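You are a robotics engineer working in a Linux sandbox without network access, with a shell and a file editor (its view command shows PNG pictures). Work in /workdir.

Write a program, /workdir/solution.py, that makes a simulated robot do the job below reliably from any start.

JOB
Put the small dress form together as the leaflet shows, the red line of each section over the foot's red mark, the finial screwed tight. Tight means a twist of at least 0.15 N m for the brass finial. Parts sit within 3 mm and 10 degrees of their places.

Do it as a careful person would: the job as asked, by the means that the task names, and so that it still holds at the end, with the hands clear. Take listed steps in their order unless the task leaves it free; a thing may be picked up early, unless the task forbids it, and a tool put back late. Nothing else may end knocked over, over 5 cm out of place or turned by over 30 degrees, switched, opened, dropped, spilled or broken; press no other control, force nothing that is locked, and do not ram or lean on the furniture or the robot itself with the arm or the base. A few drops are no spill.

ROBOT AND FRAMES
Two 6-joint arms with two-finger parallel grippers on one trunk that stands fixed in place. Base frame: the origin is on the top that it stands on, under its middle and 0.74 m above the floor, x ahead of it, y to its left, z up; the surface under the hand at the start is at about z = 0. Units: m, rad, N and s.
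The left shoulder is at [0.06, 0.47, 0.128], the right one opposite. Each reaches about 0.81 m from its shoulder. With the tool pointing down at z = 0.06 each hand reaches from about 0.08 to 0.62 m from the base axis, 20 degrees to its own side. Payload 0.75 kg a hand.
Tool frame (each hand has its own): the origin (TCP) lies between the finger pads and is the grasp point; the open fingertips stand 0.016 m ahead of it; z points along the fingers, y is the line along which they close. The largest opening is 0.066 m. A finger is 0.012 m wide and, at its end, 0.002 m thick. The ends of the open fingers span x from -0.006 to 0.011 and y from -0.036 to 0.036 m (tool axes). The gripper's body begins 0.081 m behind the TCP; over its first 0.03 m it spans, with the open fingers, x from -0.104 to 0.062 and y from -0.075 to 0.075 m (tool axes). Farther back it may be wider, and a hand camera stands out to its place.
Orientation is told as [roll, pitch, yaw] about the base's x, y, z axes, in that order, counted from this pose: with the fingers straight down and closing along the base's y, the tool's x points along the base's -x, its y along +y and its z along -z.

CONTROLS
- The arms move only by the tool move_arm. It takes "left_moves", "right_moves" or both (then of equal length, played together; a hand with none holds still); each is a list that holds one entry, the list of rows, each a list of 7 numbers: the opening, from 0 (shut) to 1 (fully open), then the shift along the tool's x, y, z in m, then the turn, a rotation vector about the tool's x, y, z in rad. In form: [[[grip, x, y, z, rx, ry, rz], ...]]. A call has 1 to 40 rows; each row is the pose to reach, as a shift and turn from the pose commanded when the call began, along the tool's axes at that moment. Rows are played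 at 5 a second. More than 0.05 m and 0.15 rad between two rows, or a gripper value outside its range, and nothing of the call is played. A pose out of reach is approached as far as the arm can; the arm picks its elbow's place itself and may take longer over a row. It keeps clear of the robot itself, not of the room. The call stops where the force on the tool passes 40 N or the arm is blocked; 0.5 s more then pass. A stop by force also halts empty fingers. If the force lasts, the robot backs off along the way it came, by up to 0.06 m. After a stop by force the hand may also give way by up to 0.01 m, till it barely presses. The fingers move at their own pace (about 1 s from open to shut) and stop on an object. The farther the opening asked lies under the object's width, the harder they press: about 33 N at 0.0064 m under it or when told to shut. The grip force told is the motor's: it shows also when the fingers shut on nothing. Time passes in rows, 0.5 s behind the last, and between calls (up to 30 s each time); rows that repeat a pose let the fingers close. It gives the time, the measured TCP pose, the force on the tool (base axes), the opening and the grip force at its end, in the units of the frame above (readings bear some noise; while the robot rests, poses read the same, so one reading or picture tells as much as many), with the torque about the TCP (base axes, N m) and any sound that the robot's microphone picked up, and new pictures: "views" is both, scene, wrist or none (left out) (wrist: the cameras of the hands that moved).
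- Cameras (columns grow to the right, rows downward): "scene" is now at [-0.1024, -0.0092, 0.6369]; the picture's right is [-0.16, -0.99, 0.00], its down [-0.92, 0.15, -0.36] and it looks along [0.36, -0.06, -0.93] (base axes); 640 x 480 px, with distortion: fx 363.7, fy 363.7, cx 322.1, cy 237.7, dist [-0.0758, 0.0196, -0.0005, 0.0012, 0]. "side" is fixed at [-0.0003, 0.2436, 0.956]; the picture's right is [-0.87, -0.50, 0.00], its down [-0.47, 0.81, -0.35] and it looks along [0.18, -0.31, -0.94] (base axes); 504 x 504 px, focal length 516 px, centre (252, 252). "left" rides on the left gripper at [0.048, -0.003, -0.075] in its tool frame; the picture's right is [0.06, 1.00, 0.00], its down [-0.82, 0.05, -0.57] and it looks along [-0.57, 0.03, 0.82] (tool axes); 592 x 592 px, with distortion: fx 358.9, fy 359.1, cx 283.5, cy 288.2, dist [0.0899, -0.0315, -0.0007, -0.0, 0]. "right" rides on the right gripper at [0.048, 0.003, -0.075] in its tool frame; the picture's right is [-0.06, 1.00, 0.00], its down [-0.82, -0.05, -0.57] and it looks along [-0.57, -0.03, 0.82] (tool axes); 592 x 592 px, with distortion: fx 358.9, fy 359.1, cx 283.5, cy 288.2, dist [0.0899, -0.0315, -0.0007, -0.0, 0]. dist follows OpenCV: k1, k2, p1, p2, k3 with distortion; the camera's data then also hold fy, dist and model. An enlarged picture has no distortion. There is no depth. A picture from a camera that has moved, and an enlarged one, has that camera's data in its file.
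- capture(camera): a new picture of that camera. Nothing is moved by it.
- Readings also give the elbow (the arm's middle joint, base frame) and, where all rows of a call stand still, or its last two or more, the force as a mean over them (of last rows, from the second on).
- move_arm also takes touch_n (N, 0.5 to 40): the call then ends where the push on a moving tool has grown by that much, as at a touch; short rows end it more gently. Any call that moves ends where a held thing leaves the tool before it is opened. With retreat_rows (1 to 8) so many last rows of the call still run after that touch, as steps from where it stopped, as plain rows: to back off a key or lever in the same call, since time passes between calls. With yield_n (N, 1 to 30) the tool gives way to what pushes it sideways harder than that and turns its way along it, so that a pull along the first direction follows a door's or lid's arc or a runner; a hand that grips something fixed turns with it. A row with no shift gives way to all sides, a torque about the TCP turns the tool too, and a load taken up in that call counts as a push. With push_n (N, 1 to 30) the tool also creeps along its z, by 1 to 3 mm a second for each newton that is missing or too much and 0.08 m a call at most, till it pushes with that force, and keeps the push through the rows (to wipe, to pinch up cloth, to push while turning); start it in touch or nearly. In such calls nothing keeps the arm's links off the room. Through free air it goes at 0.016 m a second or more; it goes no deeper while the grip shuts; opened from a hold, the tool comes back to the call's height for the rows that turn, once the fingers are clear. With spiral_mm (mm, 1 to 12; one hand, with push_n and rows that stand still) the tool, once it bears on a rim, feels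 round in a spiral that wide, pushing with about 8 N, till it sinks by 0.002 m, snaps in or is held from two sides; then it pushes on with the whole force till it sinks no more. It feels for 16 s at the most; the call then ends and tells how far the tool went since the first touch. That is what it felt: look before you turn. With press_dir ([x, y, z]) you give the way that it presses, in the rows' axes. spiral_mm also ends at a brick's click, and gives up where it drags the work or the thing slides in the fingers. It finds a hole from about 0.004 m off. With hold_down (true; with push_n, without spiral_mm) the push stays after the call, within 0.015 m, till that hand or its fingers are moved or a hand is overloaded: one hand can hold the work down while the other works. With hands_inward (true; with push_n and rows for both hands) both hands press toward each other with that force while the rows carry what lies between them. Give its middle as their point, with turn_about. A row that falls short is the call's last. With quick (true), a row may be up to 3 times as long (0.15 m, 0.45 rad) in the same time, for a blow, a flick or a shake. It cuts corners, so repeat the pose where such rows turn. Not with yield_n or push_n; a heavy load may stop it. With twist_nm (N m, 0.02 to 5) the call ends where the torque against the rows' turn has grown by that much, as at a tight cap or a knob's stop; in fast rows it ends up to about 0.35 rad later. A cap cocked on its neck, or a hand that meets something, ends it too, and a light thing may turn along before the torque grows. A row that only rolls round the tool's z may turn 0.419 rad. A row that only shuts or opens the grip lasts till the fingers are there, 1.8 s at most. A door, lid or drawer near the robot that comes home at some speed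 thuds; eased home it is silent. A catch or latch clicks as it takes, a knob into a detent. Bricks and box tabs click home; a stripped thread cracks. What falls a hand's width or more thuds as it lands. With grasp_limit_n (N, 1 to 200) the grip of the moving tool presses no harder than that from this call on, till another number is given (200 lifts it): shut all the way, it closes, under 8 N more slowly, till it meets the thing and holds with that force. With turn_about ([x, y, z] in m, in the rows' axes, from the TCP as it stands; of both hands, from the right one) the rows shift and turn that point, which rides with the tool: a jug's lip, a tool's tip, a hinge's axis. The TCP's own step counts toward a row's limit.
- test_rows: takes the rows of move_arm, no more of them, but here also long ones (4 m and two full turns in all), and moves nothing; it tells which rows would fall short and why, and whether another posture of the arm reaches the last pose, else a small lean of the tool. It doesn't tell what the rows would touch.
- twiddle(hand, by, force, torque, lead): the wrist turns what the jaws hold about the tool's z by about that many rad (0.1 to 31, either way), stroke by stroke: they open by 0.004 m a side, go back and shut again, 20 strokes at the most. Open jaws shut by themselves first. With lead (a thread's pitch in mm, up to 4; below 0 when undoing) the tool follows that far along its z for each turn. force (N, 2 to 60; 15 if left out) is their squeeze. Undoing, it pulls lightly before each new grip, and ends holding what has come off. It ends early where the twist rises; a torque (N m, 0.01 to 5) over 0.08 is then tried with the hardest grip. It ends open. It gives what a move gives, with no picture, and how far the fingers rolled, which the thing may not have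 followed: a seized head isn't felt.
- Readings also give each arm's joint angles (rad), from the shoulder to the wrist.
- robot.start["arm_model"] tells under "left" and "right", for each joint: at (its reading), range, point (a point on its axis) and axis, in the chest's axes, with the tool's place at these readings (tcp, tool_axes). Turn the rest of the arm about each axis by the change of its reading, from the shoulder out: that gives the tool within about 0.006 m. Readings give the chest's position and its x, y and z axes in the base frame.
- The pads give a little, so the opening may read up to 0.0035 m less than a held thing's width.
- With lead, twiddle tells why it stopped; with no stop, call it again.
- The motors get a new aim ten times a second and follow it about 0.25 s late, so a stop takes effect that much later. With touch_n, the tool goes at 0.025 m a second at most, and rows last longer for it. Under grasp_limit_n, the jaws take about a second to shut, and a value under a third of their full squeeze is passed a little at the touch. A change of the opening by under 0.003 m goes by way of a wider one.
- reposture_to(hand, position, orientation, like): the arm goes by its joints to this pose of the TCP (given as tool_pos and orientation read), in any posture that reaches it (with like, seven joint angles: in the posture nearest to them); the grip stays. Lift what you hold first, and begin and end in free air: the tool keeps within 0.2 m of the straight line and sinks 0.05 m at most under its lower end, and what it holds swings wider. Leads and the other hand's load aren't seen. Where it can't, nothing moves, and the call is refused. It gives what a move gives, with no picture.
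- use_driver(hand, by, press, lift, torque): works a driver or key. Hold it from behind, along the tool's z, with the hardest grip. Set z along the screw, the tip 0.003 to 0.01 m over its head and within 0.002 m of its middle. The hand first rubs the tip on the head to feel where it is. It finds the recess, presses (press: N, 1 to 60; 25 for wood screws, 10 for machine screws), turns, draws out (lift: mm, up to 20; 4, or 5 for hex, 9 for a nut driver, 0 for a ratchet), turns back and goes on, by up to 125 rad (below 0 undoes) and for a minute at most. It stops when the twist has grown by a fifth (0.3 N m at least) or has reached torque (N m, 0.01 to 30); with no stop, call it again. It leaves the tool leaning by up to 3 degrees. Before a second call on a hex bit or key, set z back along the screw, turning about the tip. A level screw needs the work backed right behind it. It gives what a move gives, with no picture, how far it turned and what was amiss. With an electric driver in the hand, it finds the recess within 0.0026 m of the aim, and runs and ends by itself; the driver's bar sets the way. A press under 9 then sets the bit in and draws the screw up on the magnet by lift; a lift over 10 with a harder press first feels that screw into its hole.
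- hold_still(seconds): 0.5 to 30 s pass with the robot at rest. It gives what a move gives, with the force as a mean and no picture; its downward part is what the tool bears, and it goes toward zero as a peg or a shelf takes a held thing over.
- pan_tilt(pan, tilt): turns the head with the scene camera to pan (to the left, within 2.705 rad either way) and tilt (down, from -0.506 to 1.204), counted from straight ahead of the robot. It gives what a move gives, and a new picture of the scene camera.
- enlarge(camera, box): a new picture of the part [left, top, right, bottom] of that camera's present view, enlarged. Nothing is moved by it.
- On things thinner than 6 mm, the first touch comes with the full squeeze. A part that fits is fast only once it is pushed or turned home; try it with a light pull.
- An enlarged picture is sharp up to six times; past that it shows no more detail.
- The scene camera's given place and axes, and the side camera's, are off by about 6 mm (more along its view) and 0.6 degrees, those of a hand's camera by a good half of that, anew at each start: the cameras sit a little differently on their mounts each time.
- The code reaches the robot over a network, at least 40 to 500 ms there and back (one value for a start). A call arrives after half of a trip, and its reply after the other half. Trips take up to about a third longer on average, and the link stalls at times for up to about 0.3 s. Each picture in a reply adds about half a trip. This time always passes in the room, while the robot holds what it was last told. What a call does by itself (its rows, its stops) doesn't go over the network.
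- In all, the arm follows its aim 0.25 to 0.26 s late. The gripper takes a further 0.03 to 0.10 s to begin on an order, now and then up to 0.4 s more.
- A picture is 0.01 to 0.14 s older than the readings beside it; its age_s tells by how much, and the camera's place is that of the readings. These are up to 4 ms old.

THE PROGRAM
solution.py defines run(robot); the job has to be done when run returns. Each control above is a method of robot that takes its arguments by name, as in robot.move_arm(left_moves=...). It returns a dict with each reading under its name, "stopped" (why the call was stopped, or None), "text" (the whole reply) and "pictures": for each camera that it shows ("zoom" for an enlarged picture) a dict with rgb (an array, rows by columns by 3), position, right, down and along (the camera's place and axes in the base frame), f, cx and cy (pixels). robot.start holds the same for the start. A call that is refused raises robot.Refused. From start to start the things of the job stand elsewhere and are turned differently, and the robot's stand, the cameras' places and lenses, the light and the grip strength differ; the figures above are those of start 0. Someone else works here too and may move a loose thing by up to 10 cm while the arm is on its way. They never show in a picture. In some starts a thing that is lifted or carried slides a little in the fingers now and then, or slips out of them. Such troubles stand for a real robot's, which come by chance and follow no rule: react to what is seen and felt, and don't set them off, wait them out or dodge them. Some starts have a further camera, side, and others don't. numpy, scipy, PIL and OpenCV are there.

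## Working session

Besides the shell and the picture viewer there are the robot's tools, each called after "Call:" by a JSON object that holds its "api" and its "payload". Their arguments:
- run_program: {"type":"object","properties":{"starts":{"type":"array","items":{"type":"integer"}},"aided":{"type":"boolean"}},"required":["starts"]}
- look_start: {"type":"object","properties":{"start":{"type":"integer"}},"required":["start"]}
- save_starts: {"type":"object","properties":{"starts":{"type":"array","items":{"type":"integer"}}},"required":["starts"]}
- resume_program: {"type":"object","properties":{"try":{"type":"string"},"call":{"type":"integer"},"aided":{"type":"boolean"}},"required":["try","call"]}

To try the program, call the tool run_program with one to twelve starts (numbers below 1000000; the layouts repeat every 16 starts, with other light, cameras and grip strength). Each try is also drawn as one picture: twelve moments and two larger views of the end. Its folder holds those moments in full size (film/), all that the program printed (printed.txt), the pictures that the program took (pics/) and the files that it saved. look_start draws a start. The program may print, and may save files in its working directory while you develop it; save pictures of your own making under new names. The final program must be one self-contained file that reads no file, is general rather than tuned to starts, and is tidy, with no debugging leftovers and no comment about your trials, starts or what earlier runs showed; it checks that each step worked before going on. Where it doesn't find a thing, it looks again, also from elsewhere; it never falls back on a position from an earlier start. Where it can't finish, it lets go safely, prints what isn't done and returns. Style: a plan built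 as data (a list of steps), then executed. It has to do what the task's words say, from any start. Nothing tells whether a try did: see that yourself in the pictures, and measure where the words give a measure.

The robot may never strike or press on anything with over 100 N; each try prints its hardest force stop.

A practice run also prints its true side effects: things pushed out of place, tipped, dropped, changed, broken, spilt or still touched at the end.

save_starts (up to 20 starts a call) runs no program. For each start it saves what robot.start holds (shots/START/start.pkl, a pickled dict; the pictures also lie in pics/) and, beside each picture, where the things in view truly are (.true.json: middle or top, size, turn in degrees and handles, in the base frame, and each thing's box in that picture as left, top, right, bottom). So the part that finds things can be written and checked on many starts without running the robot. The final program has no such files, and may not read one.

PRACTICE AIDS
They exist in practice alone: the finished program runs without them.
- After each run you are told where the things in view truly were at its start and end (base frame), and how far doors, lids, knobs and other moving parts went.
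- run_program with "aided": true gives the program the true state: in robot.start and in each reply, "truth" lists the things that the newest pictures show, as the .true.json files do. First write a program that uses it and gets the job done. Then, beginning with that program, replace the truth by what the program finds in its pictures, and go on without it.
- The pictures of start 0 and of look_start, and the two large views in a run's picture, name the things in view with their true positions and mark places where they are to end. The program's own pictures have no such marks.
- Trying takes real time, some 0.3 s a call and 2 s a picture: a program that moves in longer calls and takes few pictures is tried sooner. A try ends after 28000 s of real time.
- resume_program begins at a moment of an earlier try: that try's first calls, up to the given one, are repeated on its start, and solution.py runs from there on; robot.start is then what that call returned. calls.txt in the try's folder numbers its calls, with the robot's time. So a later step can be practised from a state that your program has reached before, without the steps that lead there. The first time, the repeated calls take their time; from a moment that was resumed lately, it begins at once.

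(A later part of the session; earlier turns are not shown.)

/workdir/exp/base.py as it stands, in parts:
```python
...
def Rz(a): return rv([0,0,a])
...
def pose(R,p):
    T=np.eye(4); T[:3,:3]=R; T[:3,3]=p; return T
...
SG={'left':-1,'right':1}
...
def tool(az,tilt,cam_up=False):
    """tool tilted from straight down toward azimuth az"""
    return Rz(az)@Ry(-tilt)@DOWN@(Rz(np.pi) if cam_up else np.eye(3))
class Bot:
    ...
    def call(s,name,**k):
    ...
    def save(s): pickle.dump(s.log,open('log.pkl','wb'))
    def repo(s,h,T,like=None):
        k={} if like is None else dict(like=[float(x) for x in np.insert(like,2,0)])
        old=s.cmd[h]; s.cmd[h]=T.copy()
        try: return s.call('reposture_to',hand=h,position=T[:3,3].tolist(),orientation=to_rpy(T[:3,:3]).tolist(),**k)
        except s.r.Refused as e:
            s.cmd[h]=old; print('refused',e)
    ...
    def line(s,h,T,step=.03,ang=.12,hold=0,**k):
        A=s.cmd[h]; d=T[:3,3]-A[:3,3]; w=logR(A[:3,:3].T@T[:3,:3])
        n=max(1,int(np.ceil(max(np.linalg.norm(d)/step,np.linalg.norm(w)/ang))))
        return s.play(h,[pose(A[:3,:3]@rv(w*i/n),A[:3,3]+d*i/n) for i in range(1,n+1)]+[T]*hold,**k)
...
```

View /workdir/start0/pics/000_scene.png

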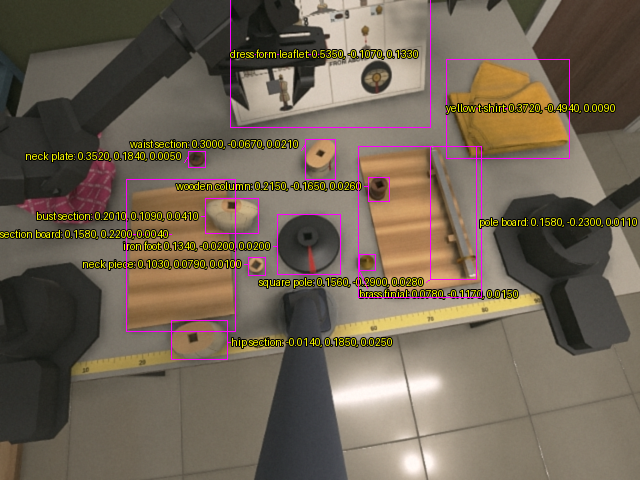

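```bash
cd /workdir && cat exp/an.py exp/e2.py exp/e3.py tools_m.py && cat shots/0/pics/000_scene.true.json | head -80 && python -c "
import pickle
P,B=pickle.load(open('tmp/P.pkl','rb'))
import pprint; pprint.pprint(P)
"
```

```text
import sys; sys.path.insert(0,'/workdir/exp'); sys.path.insert(0,'/workdir')
from base import *
import cv2, json, glob
from tools_m import montage
def loadpic(f):
    p=json.load(open(f[:-4]+'.json')); p={k:(np.array(v) if isinstance(v,list) else v) for k,v in p.items()}
    p['rgb']=cv2.imread(f)[:,:,::-1].copy(); return p
def camT(p):
    R=np.array([p['right'],p['down'],p['along']]).T; u,s,vt=np.linalg.svd(R); return pose(u@vt,p['position'])
def proj(p,X,T=None):
    T=camT(p) if T is None else T
    Y=(np.asarray(X)-T[:3,3])@T[:3,:3]; x=Y[...,0]/Y[...,2]; y=Y[...,1]/Y[...,2]
    if 'dist' in p:
        k1,k2,p1,p2,k3=p['dist']; r=x*x+y*y; g=1+k1*r+k2*r*r+k3*r**3
        x,y=x*g+2*p1*x*y+p2*(r+2*x*x),y*g+p1*(r+2*y*y)+2*p2*x*y
    return np.stack([p['f']*x+p['cx'],p.get('fy',p['f'])*y+p['cy']],-1)
def rectify(p,T,ua,va,ur,vr,res=.0003,Tc=None):
    u=np.arange(*ur,res); v=np.arange(*vr,res)[::-1]; U,V=np.meshgrid(u,v)
    X=T[:3,3]+U[...,None]*T[:3,ua]+V[...,None]*T[:3,va]
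    m=proj(p,X,Tc).astype(np.float32); return cv2.remap(p['rgb'][:,:,::-1],m[...,0],m[...,1],cv2.INTER_CUBIC),u,v
def grid(im,u,v,step=.02,gamma=1):
    im=(255*(im/255.)**gamma).astype(np.uint8)
    for a in np.arange(np.ceil(u[0]/step)*step,u[-1],step):
        c=int(np.abs(u-a).argmin()); im[::3,c]=(0,255,255); cv2.putText(im,'%d'%round(a*1000),(c+2,12),0,.4,(0,255,255))
    for a in np.arange(np.ceil(v[-1]/step)*step,v[0],step):
        c=int(np.abs(v-a).argmin()); im[c,::3]=(0,255,255); cv2.putText(im,'%d'%round(a*1000),(2,c-2),0,.4,(0,255,255))
    return im
CAM={'left':pose(np.array([[.06,.9982,.001],[-.8165,.0495,-.5755],[-.5746,.034,.8177]]).T,[.048,-.003,-.075]),
     'right':pose(np.array([[-.0587,.9983,0],[-.8166,-.048,-.5752],[-.574,-.0335,.818]]).T,[.048,.003,-.075])}
def look_pose(h,target,az,el,dist,up=False,off=.2):
    """camera at dist from target, looking toward az, el below horizontal; target 'off' rad into the free half"""
    d=np.array([np.cos(az)*np.cos(el),np.sin(az)*np.cos(el),-np.sin(el)])
    tilt=np.pi/2-el+((.61-off) if up else -(.61-off))
    R=tool(az,tilt,up)
    return pose(R,np.array(target)-d*dist-R@CAM[h][:3,3])
def safe(h,q):
    T,e,w=fk(h,q,True)
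    P=np.array([[0,0,.016],[0,.07,-.09],[0,-.07,-.09],[.062,0,-.08],[-.108,0,-.11],[-.1,0,-.14],[0,0,-.2],[0,0,-.15]])@T[:3,:3].T+T[:3,3]
    P=np.vstack([P,w+(e-w)*np.linspace(0,1,6)[:,None]])
    if P[:,2].min()<.115: return False
    if np.any((P[:,0]>.37+np.clip(P[:,2],0,.3)*.3)&(P[:,2]<.33)&(P[:,1]<.19)&(P[:,1]>-.4)): return False
    if np.any(np.hypot(P[:,0]+.25*P[:,2],P[:,1])<.1): return False
    if np.any(P[:,1]*SG[h]>.25): return False
    return abs(q[4])>.25
def run(robot):
    b=Bot(robot); rng=np.random.default_rng(1)
    tr={t['name']:t for t in robot.start['truth']}
    home={h:pose(tool(0,0),[.33,-.47*SG[h],.25]) for h in SG}
    for h in SG: b.repo(h,home[h])
    sc=robot.start['pictures']['scene']
    def px(p,X):
        Y=np.array([p['right'],p['down'],p['along']])@(np.array(X)-p['position']); return np.array([p['f']*Y[0]/Y[2]+p['cx'],p['f']*Y[1]/Y[2]+p['cy']])
    b.call('capture',camera='scene')
    names=['iron foot','wooden column','hip section','waist section','bust section','neck piece','neck plate','brass finial']
    for X in [tr[n]['centre'] for n in names]+[[.06,-.31,.03],[.29,-.29,.03]]:
        u=px(sc,X); b.call('enlarge',camera='scene',box=[int(u[0]-48),int(u[1]-36),int(u[0]+48),int(u[1]+36)])
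    for h,targets in (('left',['hip section','waist section','bust section','neck piece','iron foot','waist section','bust section','hip section','neck plate','iron foot','bust section','waist section','hip section','bust section','iron foot','brass finial']),
                      ('right',['iron foot','wooden column','brass finial','bust section','tenon','stud','wooden column','brass finial','iron foot','neck piece','waist section','tenon','stud','bust section','iron foot','wooden column'])):
        for n in targets:
            X={'tenon':[.06,-.307,.028],'stud':[.3,-.29,.028]}.get(n) or tr[n]['centre']
            for k in range(3000):
                T=look_pose(h,X,rng.uniform(-np.pi,np.pi),rng.uniform(.35,.7+k/600*.8) if rng.random()<.97 else rng.uniform(.7,1.4),rng.uniform(.22,.33),rng.random()<.3)
                q0=ik(h,b.cmd[h],b.q(h)); c=[q for q in iks(h,T) if q[4]>0 and np.abs(q[[3,5]]).max()<2.9]
                if c and all(safe(h,q0+(c[0]-q0)*s) for s in np.linspace(0,1,25)): break
            else: print('no view',n); continue
            r=b.joint(h,c[0],hold=2,views='wrist'); b.log[-1]['target']=n
            if r['stopped']: b.save(); return
            u=px(r['pictures'][h],X); s=85
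            u=np.clip(u,s,591-s)
            b.call('enlarge',camera=h,box=[int(u[0]-s),int(u[1]-s),int(u[0]+s),int(u[1]+s)])
        b.repo(h,pose(tool(0,0),[.25,-.35*SG[h],.3]))
        b.repo(h,home[h])
    b.save()
def run(robot):
    b=Bot(robot); h='left'
    b.repo('right',pose(tool(0,0),[.3,-.47,.25]))
    T=pose(tool(-.7,1.0),[.17,.04,.3]); q=ik(h,T,np.array([1,0,1.5,0,1.5,0]))
    b.joint(h,q)
    out=[]
    for t in (1,3,10):
        b.call('hold_still',seconds=t); print('creep',t,np.degrees(ik(h,b.T(h),q)-q).round(2))
    seq=[1]*8+[-1]*14+[1]*14+[0]*2
    qc=q.copy()
    for s in seq:
        qc=qc+s*np.radians(.2)
        r=b.play(h,[fk(h,qc)]*2); qr=ik(h,b.T(h),q); print(r['clock'],np.degrees(qc-q)[0].round(1),np.degrees(qr-q).round(2),np.degrees(b.q(h)-q).round(2),r['left_ft_force'])
    b.joint(h,ik(h,pose(tool(0,0),[.3,.47,.25]),q))
    h='right'; tr={t['name']:t for t in robot.start['truth']}; c=np.array(tr['iron foot']['centre'])
    def go(T,**k):
        b.line(h,T,**k)
        for i in range(2): b.line(h,pose(T[:3,:3],b.cmd[h][:3,3]+.8*(T[:3,3]-b.T(h)[:3,3])))
        print(b.T(h)[:3,3],b.last['right_ft_force'],b.last['right_grip_width'])
    R=tool(0,0)
    go(pose(R,[c[0],c[1],.15])); go(pose(R,[c[0],c[1],.046]))
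    b.line(h,b.cmd[h],grip=0,hold=5,views='both')
    print(b.last['text'])
    b.line(h,pose(R,b.cmd[h][:3,3]+[0,0,.03]),step=.005,hold=3,views='both'); print(b.last['text']); print([t for t in b.last['truth'] if t['name']=='iron foot'])
    b.line(h,pose(tool(1.,0),b.cmd[h][:3,3]+[0,-.075,0]),step=.005,hold=3)
    b.line(h,pose(tool(1.,0),b.cmd[h][:3,3]+[0,0,-.03]),step=.005,hold=3); print(b.last['right_ft_force'])
    b.line(h,b.cmd[h],grip=1,hold=5)
    b.line(h,pose(tool(1.,0),b.cmd[h][:3,3]+[0,-.1,.2]),views='both')
    b.save()
import cv2, numpy as np
def montage(files, cols, out, scale=1.0, labels=None):
    ims=[cv2.imread(f) if isinstance(f,str) else f for f in files]
    ims=[cv2.resize(i,None,fx=scale,fy=scale,interpolation=cv2.INTER_AREA if scale<1 else cv2.INTER_CUBIC) for i in ims]
    h=max(i.shape[0] for i in ims); w=max(i.shape[1] for i in ims)
    rows=(len(ims)+cols-1)//cols
    M=np.zeros((rows*h,cols*w,3),np.uint8)
    for k,i in enumerate(ims):
        r,c=divmod(k,cols); M[r*h:r*h+i.shape[0],c*w:c*w+i.shape[1]]=i
        if labels: cv2.putText(M,str(labels[k]),(c*w+4,r*h+16),0,0.55,(0,255,255),1)
    cv2.imwrite(out,M)
{"time_s": 0.0, "things": [{"name": "iron foot", "centre": [0.134, -0.02, 0.02], "size": [0.116, 0.116, 0.04], "yaw": -90.0, "tilt": 0, "foot_top_z": [0.0, 0.04], "box": [277, 214, 340, 274]}, {"name": "square pole", "centre": [0.156, -0.29, 0.028], "size": [0.034, 0.034, 0.273], "yaw": 90.0, "tilt": 90, "foot_top_z": [0.011, 0.045], "box": [430, 146, 476, 279]}, {"name": "wooden column", "centre": [0.215, -0.165, 0.026], "size": [0.032, 0.032, 0.036], "yaw": -78.0, "tilt": 0, "foot_top_z": [0.008, 0.044], "box": [368, 177, 389, 201]}, {"name": "hip section", "centre": [-0.014, 0.185, 0.025], "size": [0.086, 0.055, 0.05], "yaw": 97.0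, "tilt": 0, "foot_top_z": [0.0, 0.05], "box": [171, 320, 227, 359]}, {"name": "waist section", "centre": [0.3, -0.067, 0.021], "size": [0.07, 0.048, 0.042], "yaw": -41.0, "tilt": 0, "foot_top_z": [0.0, 0.042], "box": [305, 139, 335, 179]}, {"name": "bust section", "centre": [0.201, 0.109, 0.041], "size": [0.091, 0.054, 0.071], "yaw": 83.0, "tilt": 11, "foot_top_z": [-0.003, 0.085], "box": [205, 198, 258, 233]}, {"name": "neck piece", "centre": [0.103, 0.079, 0.01], "size": [0.027, 0.026, 0.02], "yaw": 48.0, "tilt": 0, "foot_top_z": [0.0, 0.02], "box": [248, 257, 265, 275]}, {"name": "neck plate", "centre": [0.352, 0.184, 0.005], "size": [0.032, 0.032, 0.009], "yaw": 153.0, "tilt": 0, "foot_top_z": [0.0, 0.009], "box": [188, 151, 205, 167]}, {"name": "brass finial", "centre": [0.078, -0.117, 0.015], "size": [0.027, 0.027, 0.03], "yaw": -121.0, "tilt": 0, "foot_top_z": [0.0, 0.03], "box": [359, 254, 375, 270]}, {"name": "dress form leaflet", "centre": [0.535, -0.107, 0.133], "size": [0.42, 0.193, 0.265], "yaw": -85.0, "tilt": 0, "foot_top_z": [0.0, 0.265], "box": [230, -15, 430, 127]}, {"name": "yellow t-shirt", "centre": [0.372, -0.494, 0.009], "corners": [[0.272, -0.373, 0.002], [0.275, -0.592, 0.011], [0.474, -0.578, 0.006], [0.438, -0.373, 0.002]], "top_z": 0.026, "own_corners": [[0.438, -0.373, 0.002], [0.431, -0.375, 0.016], [0.509, -0.475, 0.009], [0.518, -0.485, 0.01]], "lies_open": 0.32, "neck": [0.276, -0.397, 0.023], "box": [446, 59, 569, 158]}, {"name": "section board", "centre": [0.158, 0.22, 0.004], "size": [0.19, 0.27, 0.008], "yaw": -90.0, "tilt": 0, "foot_top_z": [0.0, 0.008], "box": [126, 179, 235, 331]}, {"name": "pole board", "centre": [0.158, -0.23, 0.011], "size": [0.17, 0.29, 0.022], "yaw": -90.0, "tilt": 0, "foot_top_z": [0.0, 0.022], "box": [358,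 146, 481, 297]}]}{'bust': {'hole': [np.float64(6.361800834022166),
                   np.float64(1.5330291903146254)],
          'power': np.float64(2.3429654130836948),
          'red': np.float64(0.09361009835157448),
          'rings': [[np.float64(0.0),
                     np.float64(34.11757377397969),
                     np.float64(24.860553514711736),
                     np.float64(22.017587800448137)],
                    [np.float64(9.894995711316774),
                     np.float64(35.97801562756037),
                     np.float64(29.140310998055824),
                     np.float64(22.579557025227125)],
                    [np.float64(21.768990564896903),
                     np.float64(37.384041219008935),
                     np.float64(31.97010590978227),
                     np.float64(23.440191296870985)],
                    [np.float64(33.64298541847703),
                     np.float64(38.98130999435208),
                     np.float64(30.258806884548402),
                     np.float64(23.64205867182562)],
                    [np.float64(44.52748070092548),
                     np.float64(41.49760350012103),
                     np.float64(25.26375135993907),
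                     np.float64(22.739105074309663)],
                    [np.float64(52.4434772699789),
                     np.float64(45.12574823565789),
                     np.float64(20.958838830882762),
                     np.float64(19.67433957354484)],
                    [np.float64(57.39097512563729),
                     np.float64(44.396868706013976),
                     np.float64(18.476290809752587),
                     np.float64(18.17607783657264)],
                    [np.float64(62.33847298129568),
                     np.float64(39.50418239174437),
                     np.float64(16.483884687119737),
                     np.float64(16.725486928302914)],
                    [np.float64(66.29647126582239),
                     np.float64(31.563624551808168),
                     np.float64(15.309508827031644),
                     np.float64(15.608596829944016)],
                    [np.float64(71.0),
                     np.float64(16.94380928820473),
                     np.float64(13.956465964329558),
                     np.float64(14.565261470804543)]]},
 'column': {'hole': [np.float64(6.408591200166151),
                     np.float64(1.5002562237921324)],
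            'power': 2.0,
            'red': 0,
            'rings': [[0, np.float64(15.899393838192868)],
                      [np.float64(3.8188051864583206),
                       np.float64(15.98675008659385)],
                      [np.float64(7.008615554218187),
                       np.float64(12.530997489512128)],
                      [12, np.float64(14.205163576139926)],
                      [18, np.float64(14.76285009309817)],
                      [24, np.float64(14.341815198894)],
                      [np.float64(28.67312670948454),
                       np.float64(11.647035498659159)],
                      [np.float64(31.875989848726768),
                       np.float64(15.881335385901972)],
                      [36, np.float64(16.044051591796173)]],
            'sharp': (1, 2, 6, 7)},
 'finial': {'hole': [6.4, 1.5],
            'power': 2.0,
            'red': 0,
            'rings': [[0, np.float64(9.68229546936221)],
                      [np.float64(2.968072727154342),
                       np.float64(9.974085607453631)],
                      [np.float64(5.254266456820198),
                       np.float64(8.05165656327801)],
                      [9, np.float64(11.433973495866635)],
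                      [13, np.float64(13.350251896738124)],
                      [17, np.float64(13.144866797898214)],
                      [20, np.float64(13.19728962467684)],
                      [23, np.float64(10.282016429999969)],
                      [26, np.float64(5.986210669315592)],
                      [30.4, np.float64(2.3198550750516023)]],
            'sharp': (1, 2)},
 'foot': {'hole': [np.float64(6.403043500160959),
                   np.float64(1.5182454724281615)],
          'power': 2.0,
          'red': np.float64(0.10346182053194121),
          'rings': [[np.float64(0.0), np.float64(57.5028743025601)],
                    [np.float64(7.810642379899862),
                     np.float64(58.008948884338196)],
                    [np.float64(11.950325979619315),
                     np.float64(55.074150704980845)],
                    [np.float64(15.740319462724123),
                     np.float64(38.1242952606523)],
                    [np.float64(21.64293926124567),
                     np.float64(21.816253814174363)],
                    [np.float64(25.921300761878083),
                     np.float64(17.824768211673522)],
                    [np.float64(40.0), np.float64(18.0340219024671)]],
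          'sharp': (1, 2, 5)},
 'hip': {'hole': [np.float64(6.359576302049914),
                  np.float64(1.5460393633795142)],
         'power': np.float64(2.334012088171652),
         'red': np.float64(0.08),
         'rings': [[np.float64(0.0),
                    np.float64(43.14347674860363),
                    np.float64(26.6531530185467),
                    np.float64(28.091679488608047)],
                   [np.float64(9.884103376429032),
                    np.float64(43.164525362916145),
                    np.float64(26.49963419800886),
                    np.float64(28.800162111278357)],
                   [np.float64(19.768206752858063),
                    np.float64(43.16213809431311),
                    np.float64(26.478408956112265),
                    np.float64(29.02936480964733)],
                   [np.float64(29.652310129287095),
                    np.float64(42.037800338141246),
                    np.float64(26.19652089504704),
                    np.float64(25.432074837376263)],
                   [np.float64(39.536413505716126),
                    np.float64(39.412308804654955),
                    np.float64(25.530490418274475),
                    np.float64(23.282695383777963)],
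                   [np.float64(50.0),
                    np.float64(35.05735491265776),
                    np.float64(24.055726676174444),
                    np.float64(23.597966973466896)]]},
 'neck': {'hole': [np.float64(6.36903382171319), np.float64(1.554206867782305)],
          'power': np.float64(1.9974360474985084),
          'red': 0,
          'rings': [[np.float64(0.0),
                     np.float64(13.503589152085889),
                     np.float64(13.542763957749868),
                     np.float64(13.595833227924148)],
                    [np.float64(9.8354941983619),
                     np.float64(13.124959803878268),
                     np.float64(12.161928339856098),
                     np.float64(12.542939879948133)],
                    [np.float64(20.0),
                     np.float64(13.621396155920742),
                     np.float64(13.613563919979883),
                     np.float64(13.66800195728677)]]},
 'plate': {'hole': [np.float64(6.382033380594341),
                    np.float64(1.539462607342315)],
           'power': 2.0,
           'red': 0,
           'rings': [[0, np.float64(14.87072561160183)],
                     [np.float64(0.6403797355688515),
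                      np.float64(15.745010937331756)],
                     [np.float64(7.866715467975824),
                      np.float64(15.953259773464314)],
                     [9, np.float64(15.040970549019768)]],
           'sharp': (1, 2)},
 'pole': {'v': [np.float64(2.955821399000116),
                np.float64(6.034465858392659),
                np.float64(4.507374652394383),
                np.float64(30.02395111753001),
                np.float64(34.06217210755878),
                np.float64(258.20204648243856),
                np.float64(261.7680508134419),
                np.float64(3.1025497898982284),
                np.float64(2.8731989997421636)]},
 'waist': {'hole': [np.float64(6.375804247783287),
                    np.float64(1.5356633893186828)],
           'power': np.float64(2.3418560720189943),
           'red': np.float64(0.09433024774200784),
           'rings': [[np.float64(0.0),
                      np.float64(35.068875858648546),
                      np.float64(24.111792847067655),
                      np.float64(23.518972420709623)],
                     [np.float64(8.90361501996228),
                      np.float64(31.60357077814628),
                      np.float64(22.715091042300564),
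                      np.float64(19.757625850075488)],
                     [np.float64(18.796520597698148),
                      np.float64(29.582323681493914),
                      np.float64(21.911469884770803),
                      np.float64(19.928896745352688)],
                     [np.float64(29.6787167332076),
                      np.float64(31.04601558051989),
                      np.float64(22.59513154220355),
                      np.float64(20.679578869071335)],
                     [np.float64(42.0),
                      np.float64(34.122625313009685),
                      np.float64(24.94707661056768),
                      np.float64(22.057376633238956)]]}}
```

```bash
cd /workdir && ls runs/005_start7/pics | head -8 && cat runs/005_start7/pics/003_scene.json; echo; cat runs/005_start7/pics/004_*.json; echo; ls runs/005_start7/pics | sed -n 24,30p; cat runs/005_start7/pics/014*.json; echo;  cat runs/005_start7/pics/015*.json; echo; python - <<'E'
import json,glob,pickle,numpy as np
short={'iron foot':'F','square pole':'P','wooden column':'col','hip section':'hip','waist section':'wai','bust section':'bus','neck piece':'nec','neck plate':'pla','brass finial':'fin','dress form leaflet':'L','section board':'sb','pole board':'pb'}
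for k in range(16):
    T={}
    for f in glob.glob(f'shots/{k}/pics/*.true.json'):
        for t in json.load(open(f))['things']: T[t['name']]=t
    s=pickle.load(open(f'shots/{k}/start.pkl','rb'))
    print(k,' '.join(f"{short[n]}({T[n]['centre'][0]*1000:.0f},{T[n]['centre'][1]*1000:.0f},{T[n]['yaw']:.0f}{'/t%d'%T[n]['tilt'] if T[n]['tilt'] and n!='square pole' else ''})" for n in short if n in T),[n for n in T if n not in short], np.round(s['left_tool_pos'],2),np.round(s['right_tool_pos'],2))
E
```

```text
000_left.json
000_left.png
000_right.json
000_right.png
000_scene.json
000_scene.png
000_side.json
000_side.png
{"position": [-0.0996, 0.0033, 0.6386], "right": [0.0547, -0.9985, 0.0], "down": [-0.9189, -0.0503, -0.3914], "along": [0.3908, 0.0214, -0.9202], "f": 266.2, "cx": 322.1, "cy": 237.7, "fy": 266.3, "dist": [-0.0758, 0.0196, -0.0005, 0.0012, 0], "model": "radial", "age_s": 0.031}
{"position": [-0.0996, 0.0033, 0.6386], "right": [0.0547, -0.9985, 0.0], "down": [-0.9189, -0.0503, -0.3914], "along": [0.3908, 0.0214, -0.9202], "f": 1765.9, "cx": 280.5, "cy": 304.5, "age_s": 0.038}
010_zoom.png
011_zoom.json
011_zoom.png
012_zoom.json
012_zoom.png
013_zoom.json
013_zoom.png
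{"position": [-0.2087, 0.2745, 0.1575], "right": [-0.1184, 0.9922, -0.0383], "down": [0.1988, 0.0615, 0.9781], "along": [0.9729, 0.1081, -0.2045], "f": 358.9, "cx": 283.5, "cy": 288.2, "fy": 359.1, "dist": [0.0899, -0.0315, -0.0007, -0.0, 0], "model": "radial", "age_s": 0.019}

0 F(134,-20,-90) P(156,-290,90) col(215,-165,-78) hip(-14,185,97) wai(300,-67,-41) bus(201,109,83/t11) nec(103,79,48) pla(352,184,153) fin(78,-117,-121) L(535,-107,-85) sb(158,220,-90) pb(158,-230,-90) ['yellow t-shirt'] [0.29 0.01 0.22] [ 0.41 -0.33  0.25]
1 F(190,-76,-91) P(170,-336,94) col(328,-132,52) hip(345,112,-9/t9) wai(154,91,-9) bus(74,333,-153) nec(110,-255,14) pla(240,51,-119) fin(74,-76,180) L(528,-174,-110) sb(203,171,-97) pb(167,-276,-86) ['pink scarf', 'yellow t-shirt'] [0.4  0.47 0.2 ] [ 0.4  -0.47  0.2 ]
2 F(238,32,-28) P(178,-317,88) col(207,-88,-7) hip(331,232,49/t8) wai(-8,312,91) bus(4,183,42) nec(288,-262,73) pla(183,366,12) fin(89,-90,106) L(527,-133,-99) sb(172,226,-89) pb(182,-257,-92) ['pink scarf', 'yellow t-shirt'] [0.34 0.09 0.22] [ 0.27 -0.1   0.22]
3 F(154,11,107) P(181,-321,84) col(65,-173,35) hip(332,197,144/t7) wai(-3,151,150) bus(223,193,119) nec(288,-73,130) pla(98,291,63) fin(297,-226,118) L(534,-114,-77) sb(160,244,-86) pb(189,-262,-96) ['yellow t-shirt'] [0.35 0.05 0.22] [ 0.39 -0.4   0.28]
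4 F(166,-35,97) P(134,-283,82) col(177,-193,-134) hip(226,153,172) wai(78,308,23) bus(263,263,116) nec(316,64,-3) pla(-19,313,168) fin(119,-140,-7) L(546,-133,-108) sb(162,228,-94) pb(144,-224,-98) ['yellow t-shirt', 'pink scarf'] [0.34 0.1  0.22] [ 0.32 -0.15  0.22]
5 F(139,-35,104) P(195,-315,84) col(175,-216,-84) hip(288,210,-113) wai(50,207,-132) bus(190,118,-23/t89) nec(250,-106,94) pla(-2,343,77) fin(108,118,95) L(554,-198,-92) sb(164,206,-94) pb(203,-255,-96) ['yellow t-shirt', 'pink scarf'] [0.35 0.08 0.22] [ 0.32 -0.16  0.22]
6 F(155,12,168) P(184,-249,99) col(113,-146,-9) hip(215,297,150) wai(76,143,-147) bus(24,230,-1) nec(323,97,77) pla(341,163,38) fin(231,-104,-180) L(533,-74,-76) sb(158,270,-90) pb(176,-189,-81) ['yellow t-shirt', 'pink scarf'] [0.32 0.15 0.25] [ 0.32 -0.16  0.22]
7 F(190,4,-91) P(176,-299,94) col(206,-98,-160) hip(88,298,70) wai(79,141,113) bus(301,58,-81) nec(165,96,173) pla(-6,195,-71) fin(291,-29,-83) L(487,-108,-89) sb(158,220,-90) pb(173,-239,-86) ['pink scarf', 'yellow t-shirt'] [0.3  0.18 0.3 ] [ 0.33 -0.13  0.22]
8 F(188,-60,-90) P(124,-331,78) col(277,-51,1) hip(71,330,-18) wai(27,170,22) bus(197,211,-173) nec(232,34,-175) pla(179,81,-169) fin(16,-109,9) L(449,-95,-93) sb(162,171,-87) pb(138,-273,-102) ['yellow t-shirt', 'pink scarf'] [0.35 0.08 0.22] [ 0.4  -0.47  0.22]
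9 F(193,3,-92) P(155,-239,88) col(179,112,7) hip(50,303,68) wai(91,188,-74/t11) bus(225,287,-91) nec(189,-304,143) pla(331,219,-179) fin(155,-62,100/t139) L(521,-53,-80) sb(152,289,-94) pb(159,-179,-92) ['yellow t-shirt'] [0.34 0.09 0.26] [ 0.35 -0.22  0.22]
10 F(260,-44,-142) P(117,-286,90) col(118,63,-149) hip(167,177,-14) wai(8,185,30/t10) bus(157,299,-11) nec(164,-349,-28) pla(249,91,38) fin(69,-237,-68) L(550,-129,-81) sb(158,220,-90) pb(119,-226,-90) ['pink scarf', 'yellow t-shirt'] [0.4  0.47 0.24] [ 0.38 -0.47  0.24]
11 F(181,-22,-117) P(156,-340,90) col(16,-184,124/t21) hip(312,-36,-82) wai(26,123,-112) bus(155,152,160) nec(323,-208,143) pla(297,227,158) fin(170,-137,-9) L(490,-185,-96) sb(163,186,-92) pb(158,-280,-90) ['pink scarf', 'yellow t-shirt'] [0.4  0.47 0.2 ] [ 0.4  -0.47  0.2 ]
12 F(241,-36,30) P(156,-340,90) col(220,-219,160) hip(340,142,-97) wai(102,132,177) bus(136,281,-79/t13) nec(289,-210,115) pla(100,14,-17) fin(308,-161,83) L(554,-238,-91) sb(134,177,-93) pb(158,-280,-90) ['pink scarf', 'yellow t-shirt'] [0.4  0.47 0.2 ] [ 0.4  -0.47  0.2 ]
13 F(142,-14,26) P(202,-316,100) col(334,-108,44) hip(192,313,6) wai(104,119,89/t13) bus(300,65,-110) nec(126,-228,-91) pla(47,348,96) fin(226,94,169) L(480,-84,-93) sb(158,220,-90) pb(193,-257,-80) ['yellow t-shirt'] [0.35 0.06 0.22] [ 0.37 -0.2   0.22]
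14 F(238,-20,-3) P(144,-302,88) col(277,-127,-62) hip(300,271,-37) wai(93,140,130) bus(160,246,-92) nec(332,-193,-126) pla(21,322,159/t18) fin(141,-166,-170) L(508,-86,-94) sb(163,216,-92) pb(148,-242,-92) ['yellow t-shirt'] [0.29 0.01 0.22] [ 0.37 -0.28  0.22]
15 F(232,35,-113) P(123,-308,89) col(212,-128,56) hip(251,200,29/t10) wai(-6,241,99) bus(182,298,22) nec(244,-76,-173) pla(96,287,-21) fin(71,-87,179) L(492,-169,-90) sb(108,220,-90) pb(126,-248,-91) ['pink scarf', 'yellow t-shirt'] [0.32 0.15 0.22] [ 0.34 -0.11  0.22]cat: 'runs/005_start7/pics/015*.json': No such file or directory
```

```bash
cd /workdir && cat > exp/e4.py <<'E'
def run(robot):
    b=Bot(robot); tr={t['name']:t for t in robot.start['truth']}
    for h in SG:
        p=b.T(h)[:3,3]; b.repo(h,pose(tool(0,0),[min(p[0],.33),p[1],.3])); b.repo(h,pose(tool(0,0),[.33,-.47*SG[h],.28]))
    r=b.call('pan_tilt',pan=0,tilt=1.1); p=r['pictures']['scene']; print(r['text'][-600:])
    for v in (-.30,.09):
        for u in (-.78,-.26,.26):
            c=np.array([[u-.02,v-.015],[u+.54,v+.405]]); c=c*(1-.07*(c**2).sum(1))[:,None]*p['f']+[p['cx'],p['cy']]
            b.call('enlarge',camera='scene',box=[int(x) for x in c.ravel()])
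    c=np.array(tr['iron foot']['centre'])
    if abs(c[0]-.142)<.002 and abs(c[1]+.014)<.002:
        h='right'
        def go(T,**k):
            b.line(h,T,**k)
            for i in range(2): b.line(h,pose(T[:3,:3],b.cmd[h][:3,3]+.8*(T[:3,3]-b.T(h)[:3,3])))
        R=tool(0,0)
        go(pose(R,[c[0],c[1],.2])); go(pose(R,[c[0],c[1],.08]))
        b.line(h,pose(R,b.cmd[h][:3,3]-[0,0,.075]),step=.003,touch_n=12,views='wrist'); print(b.last['text'])
        T=b.T(h); b.cmd[h]=T.copy()
        b.line(h,pose(T[:3,:3],T[:3,3]+[0,0,.012]),step=.003,hold=2)
        b.line(h,b.cmd[h],grip=0,hold=5,views='both'); print(b.last['text'])
        foot=lambda:print([t for t in b.last['truth'] if t['name']=='iron foot'])
        print(b.call('hold_still',seconds=1)['text'])
        b.line(h,pose(b.cmd[h][:3,:3],b.cmd[h][:3,3]+[0,0,.03]),step=.005,hold=3,views='both'); print(b.last['text']); foot()
        b.line(h,pose(Rz(1.2)@b.cmd[h][:3,:3],b.cmd[h][:3,3]+[.04,-.06,0]),step=.005,hold=3,views='both'); foot()
        b.line(h,pose(b.cmd[h][:3,:3],b.cmd[h][:3,3]+[0,0,-.03]),step=.005,hold=3); print(b.last['right_ft_force'])
        b.line(h,b.cmd[h],grip=1,hold=5)
        b.line(h,pose(b.cmd[h][:3,:3],b.cmd[h][:3,3]+[0,0,.15]),views='both'); foot()
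    b.log[0]['truth0']=robot.start['truth']
    b.save()
E
cat exp/base.py exp/e4.py > solution.py
```

```text
(no output)
```

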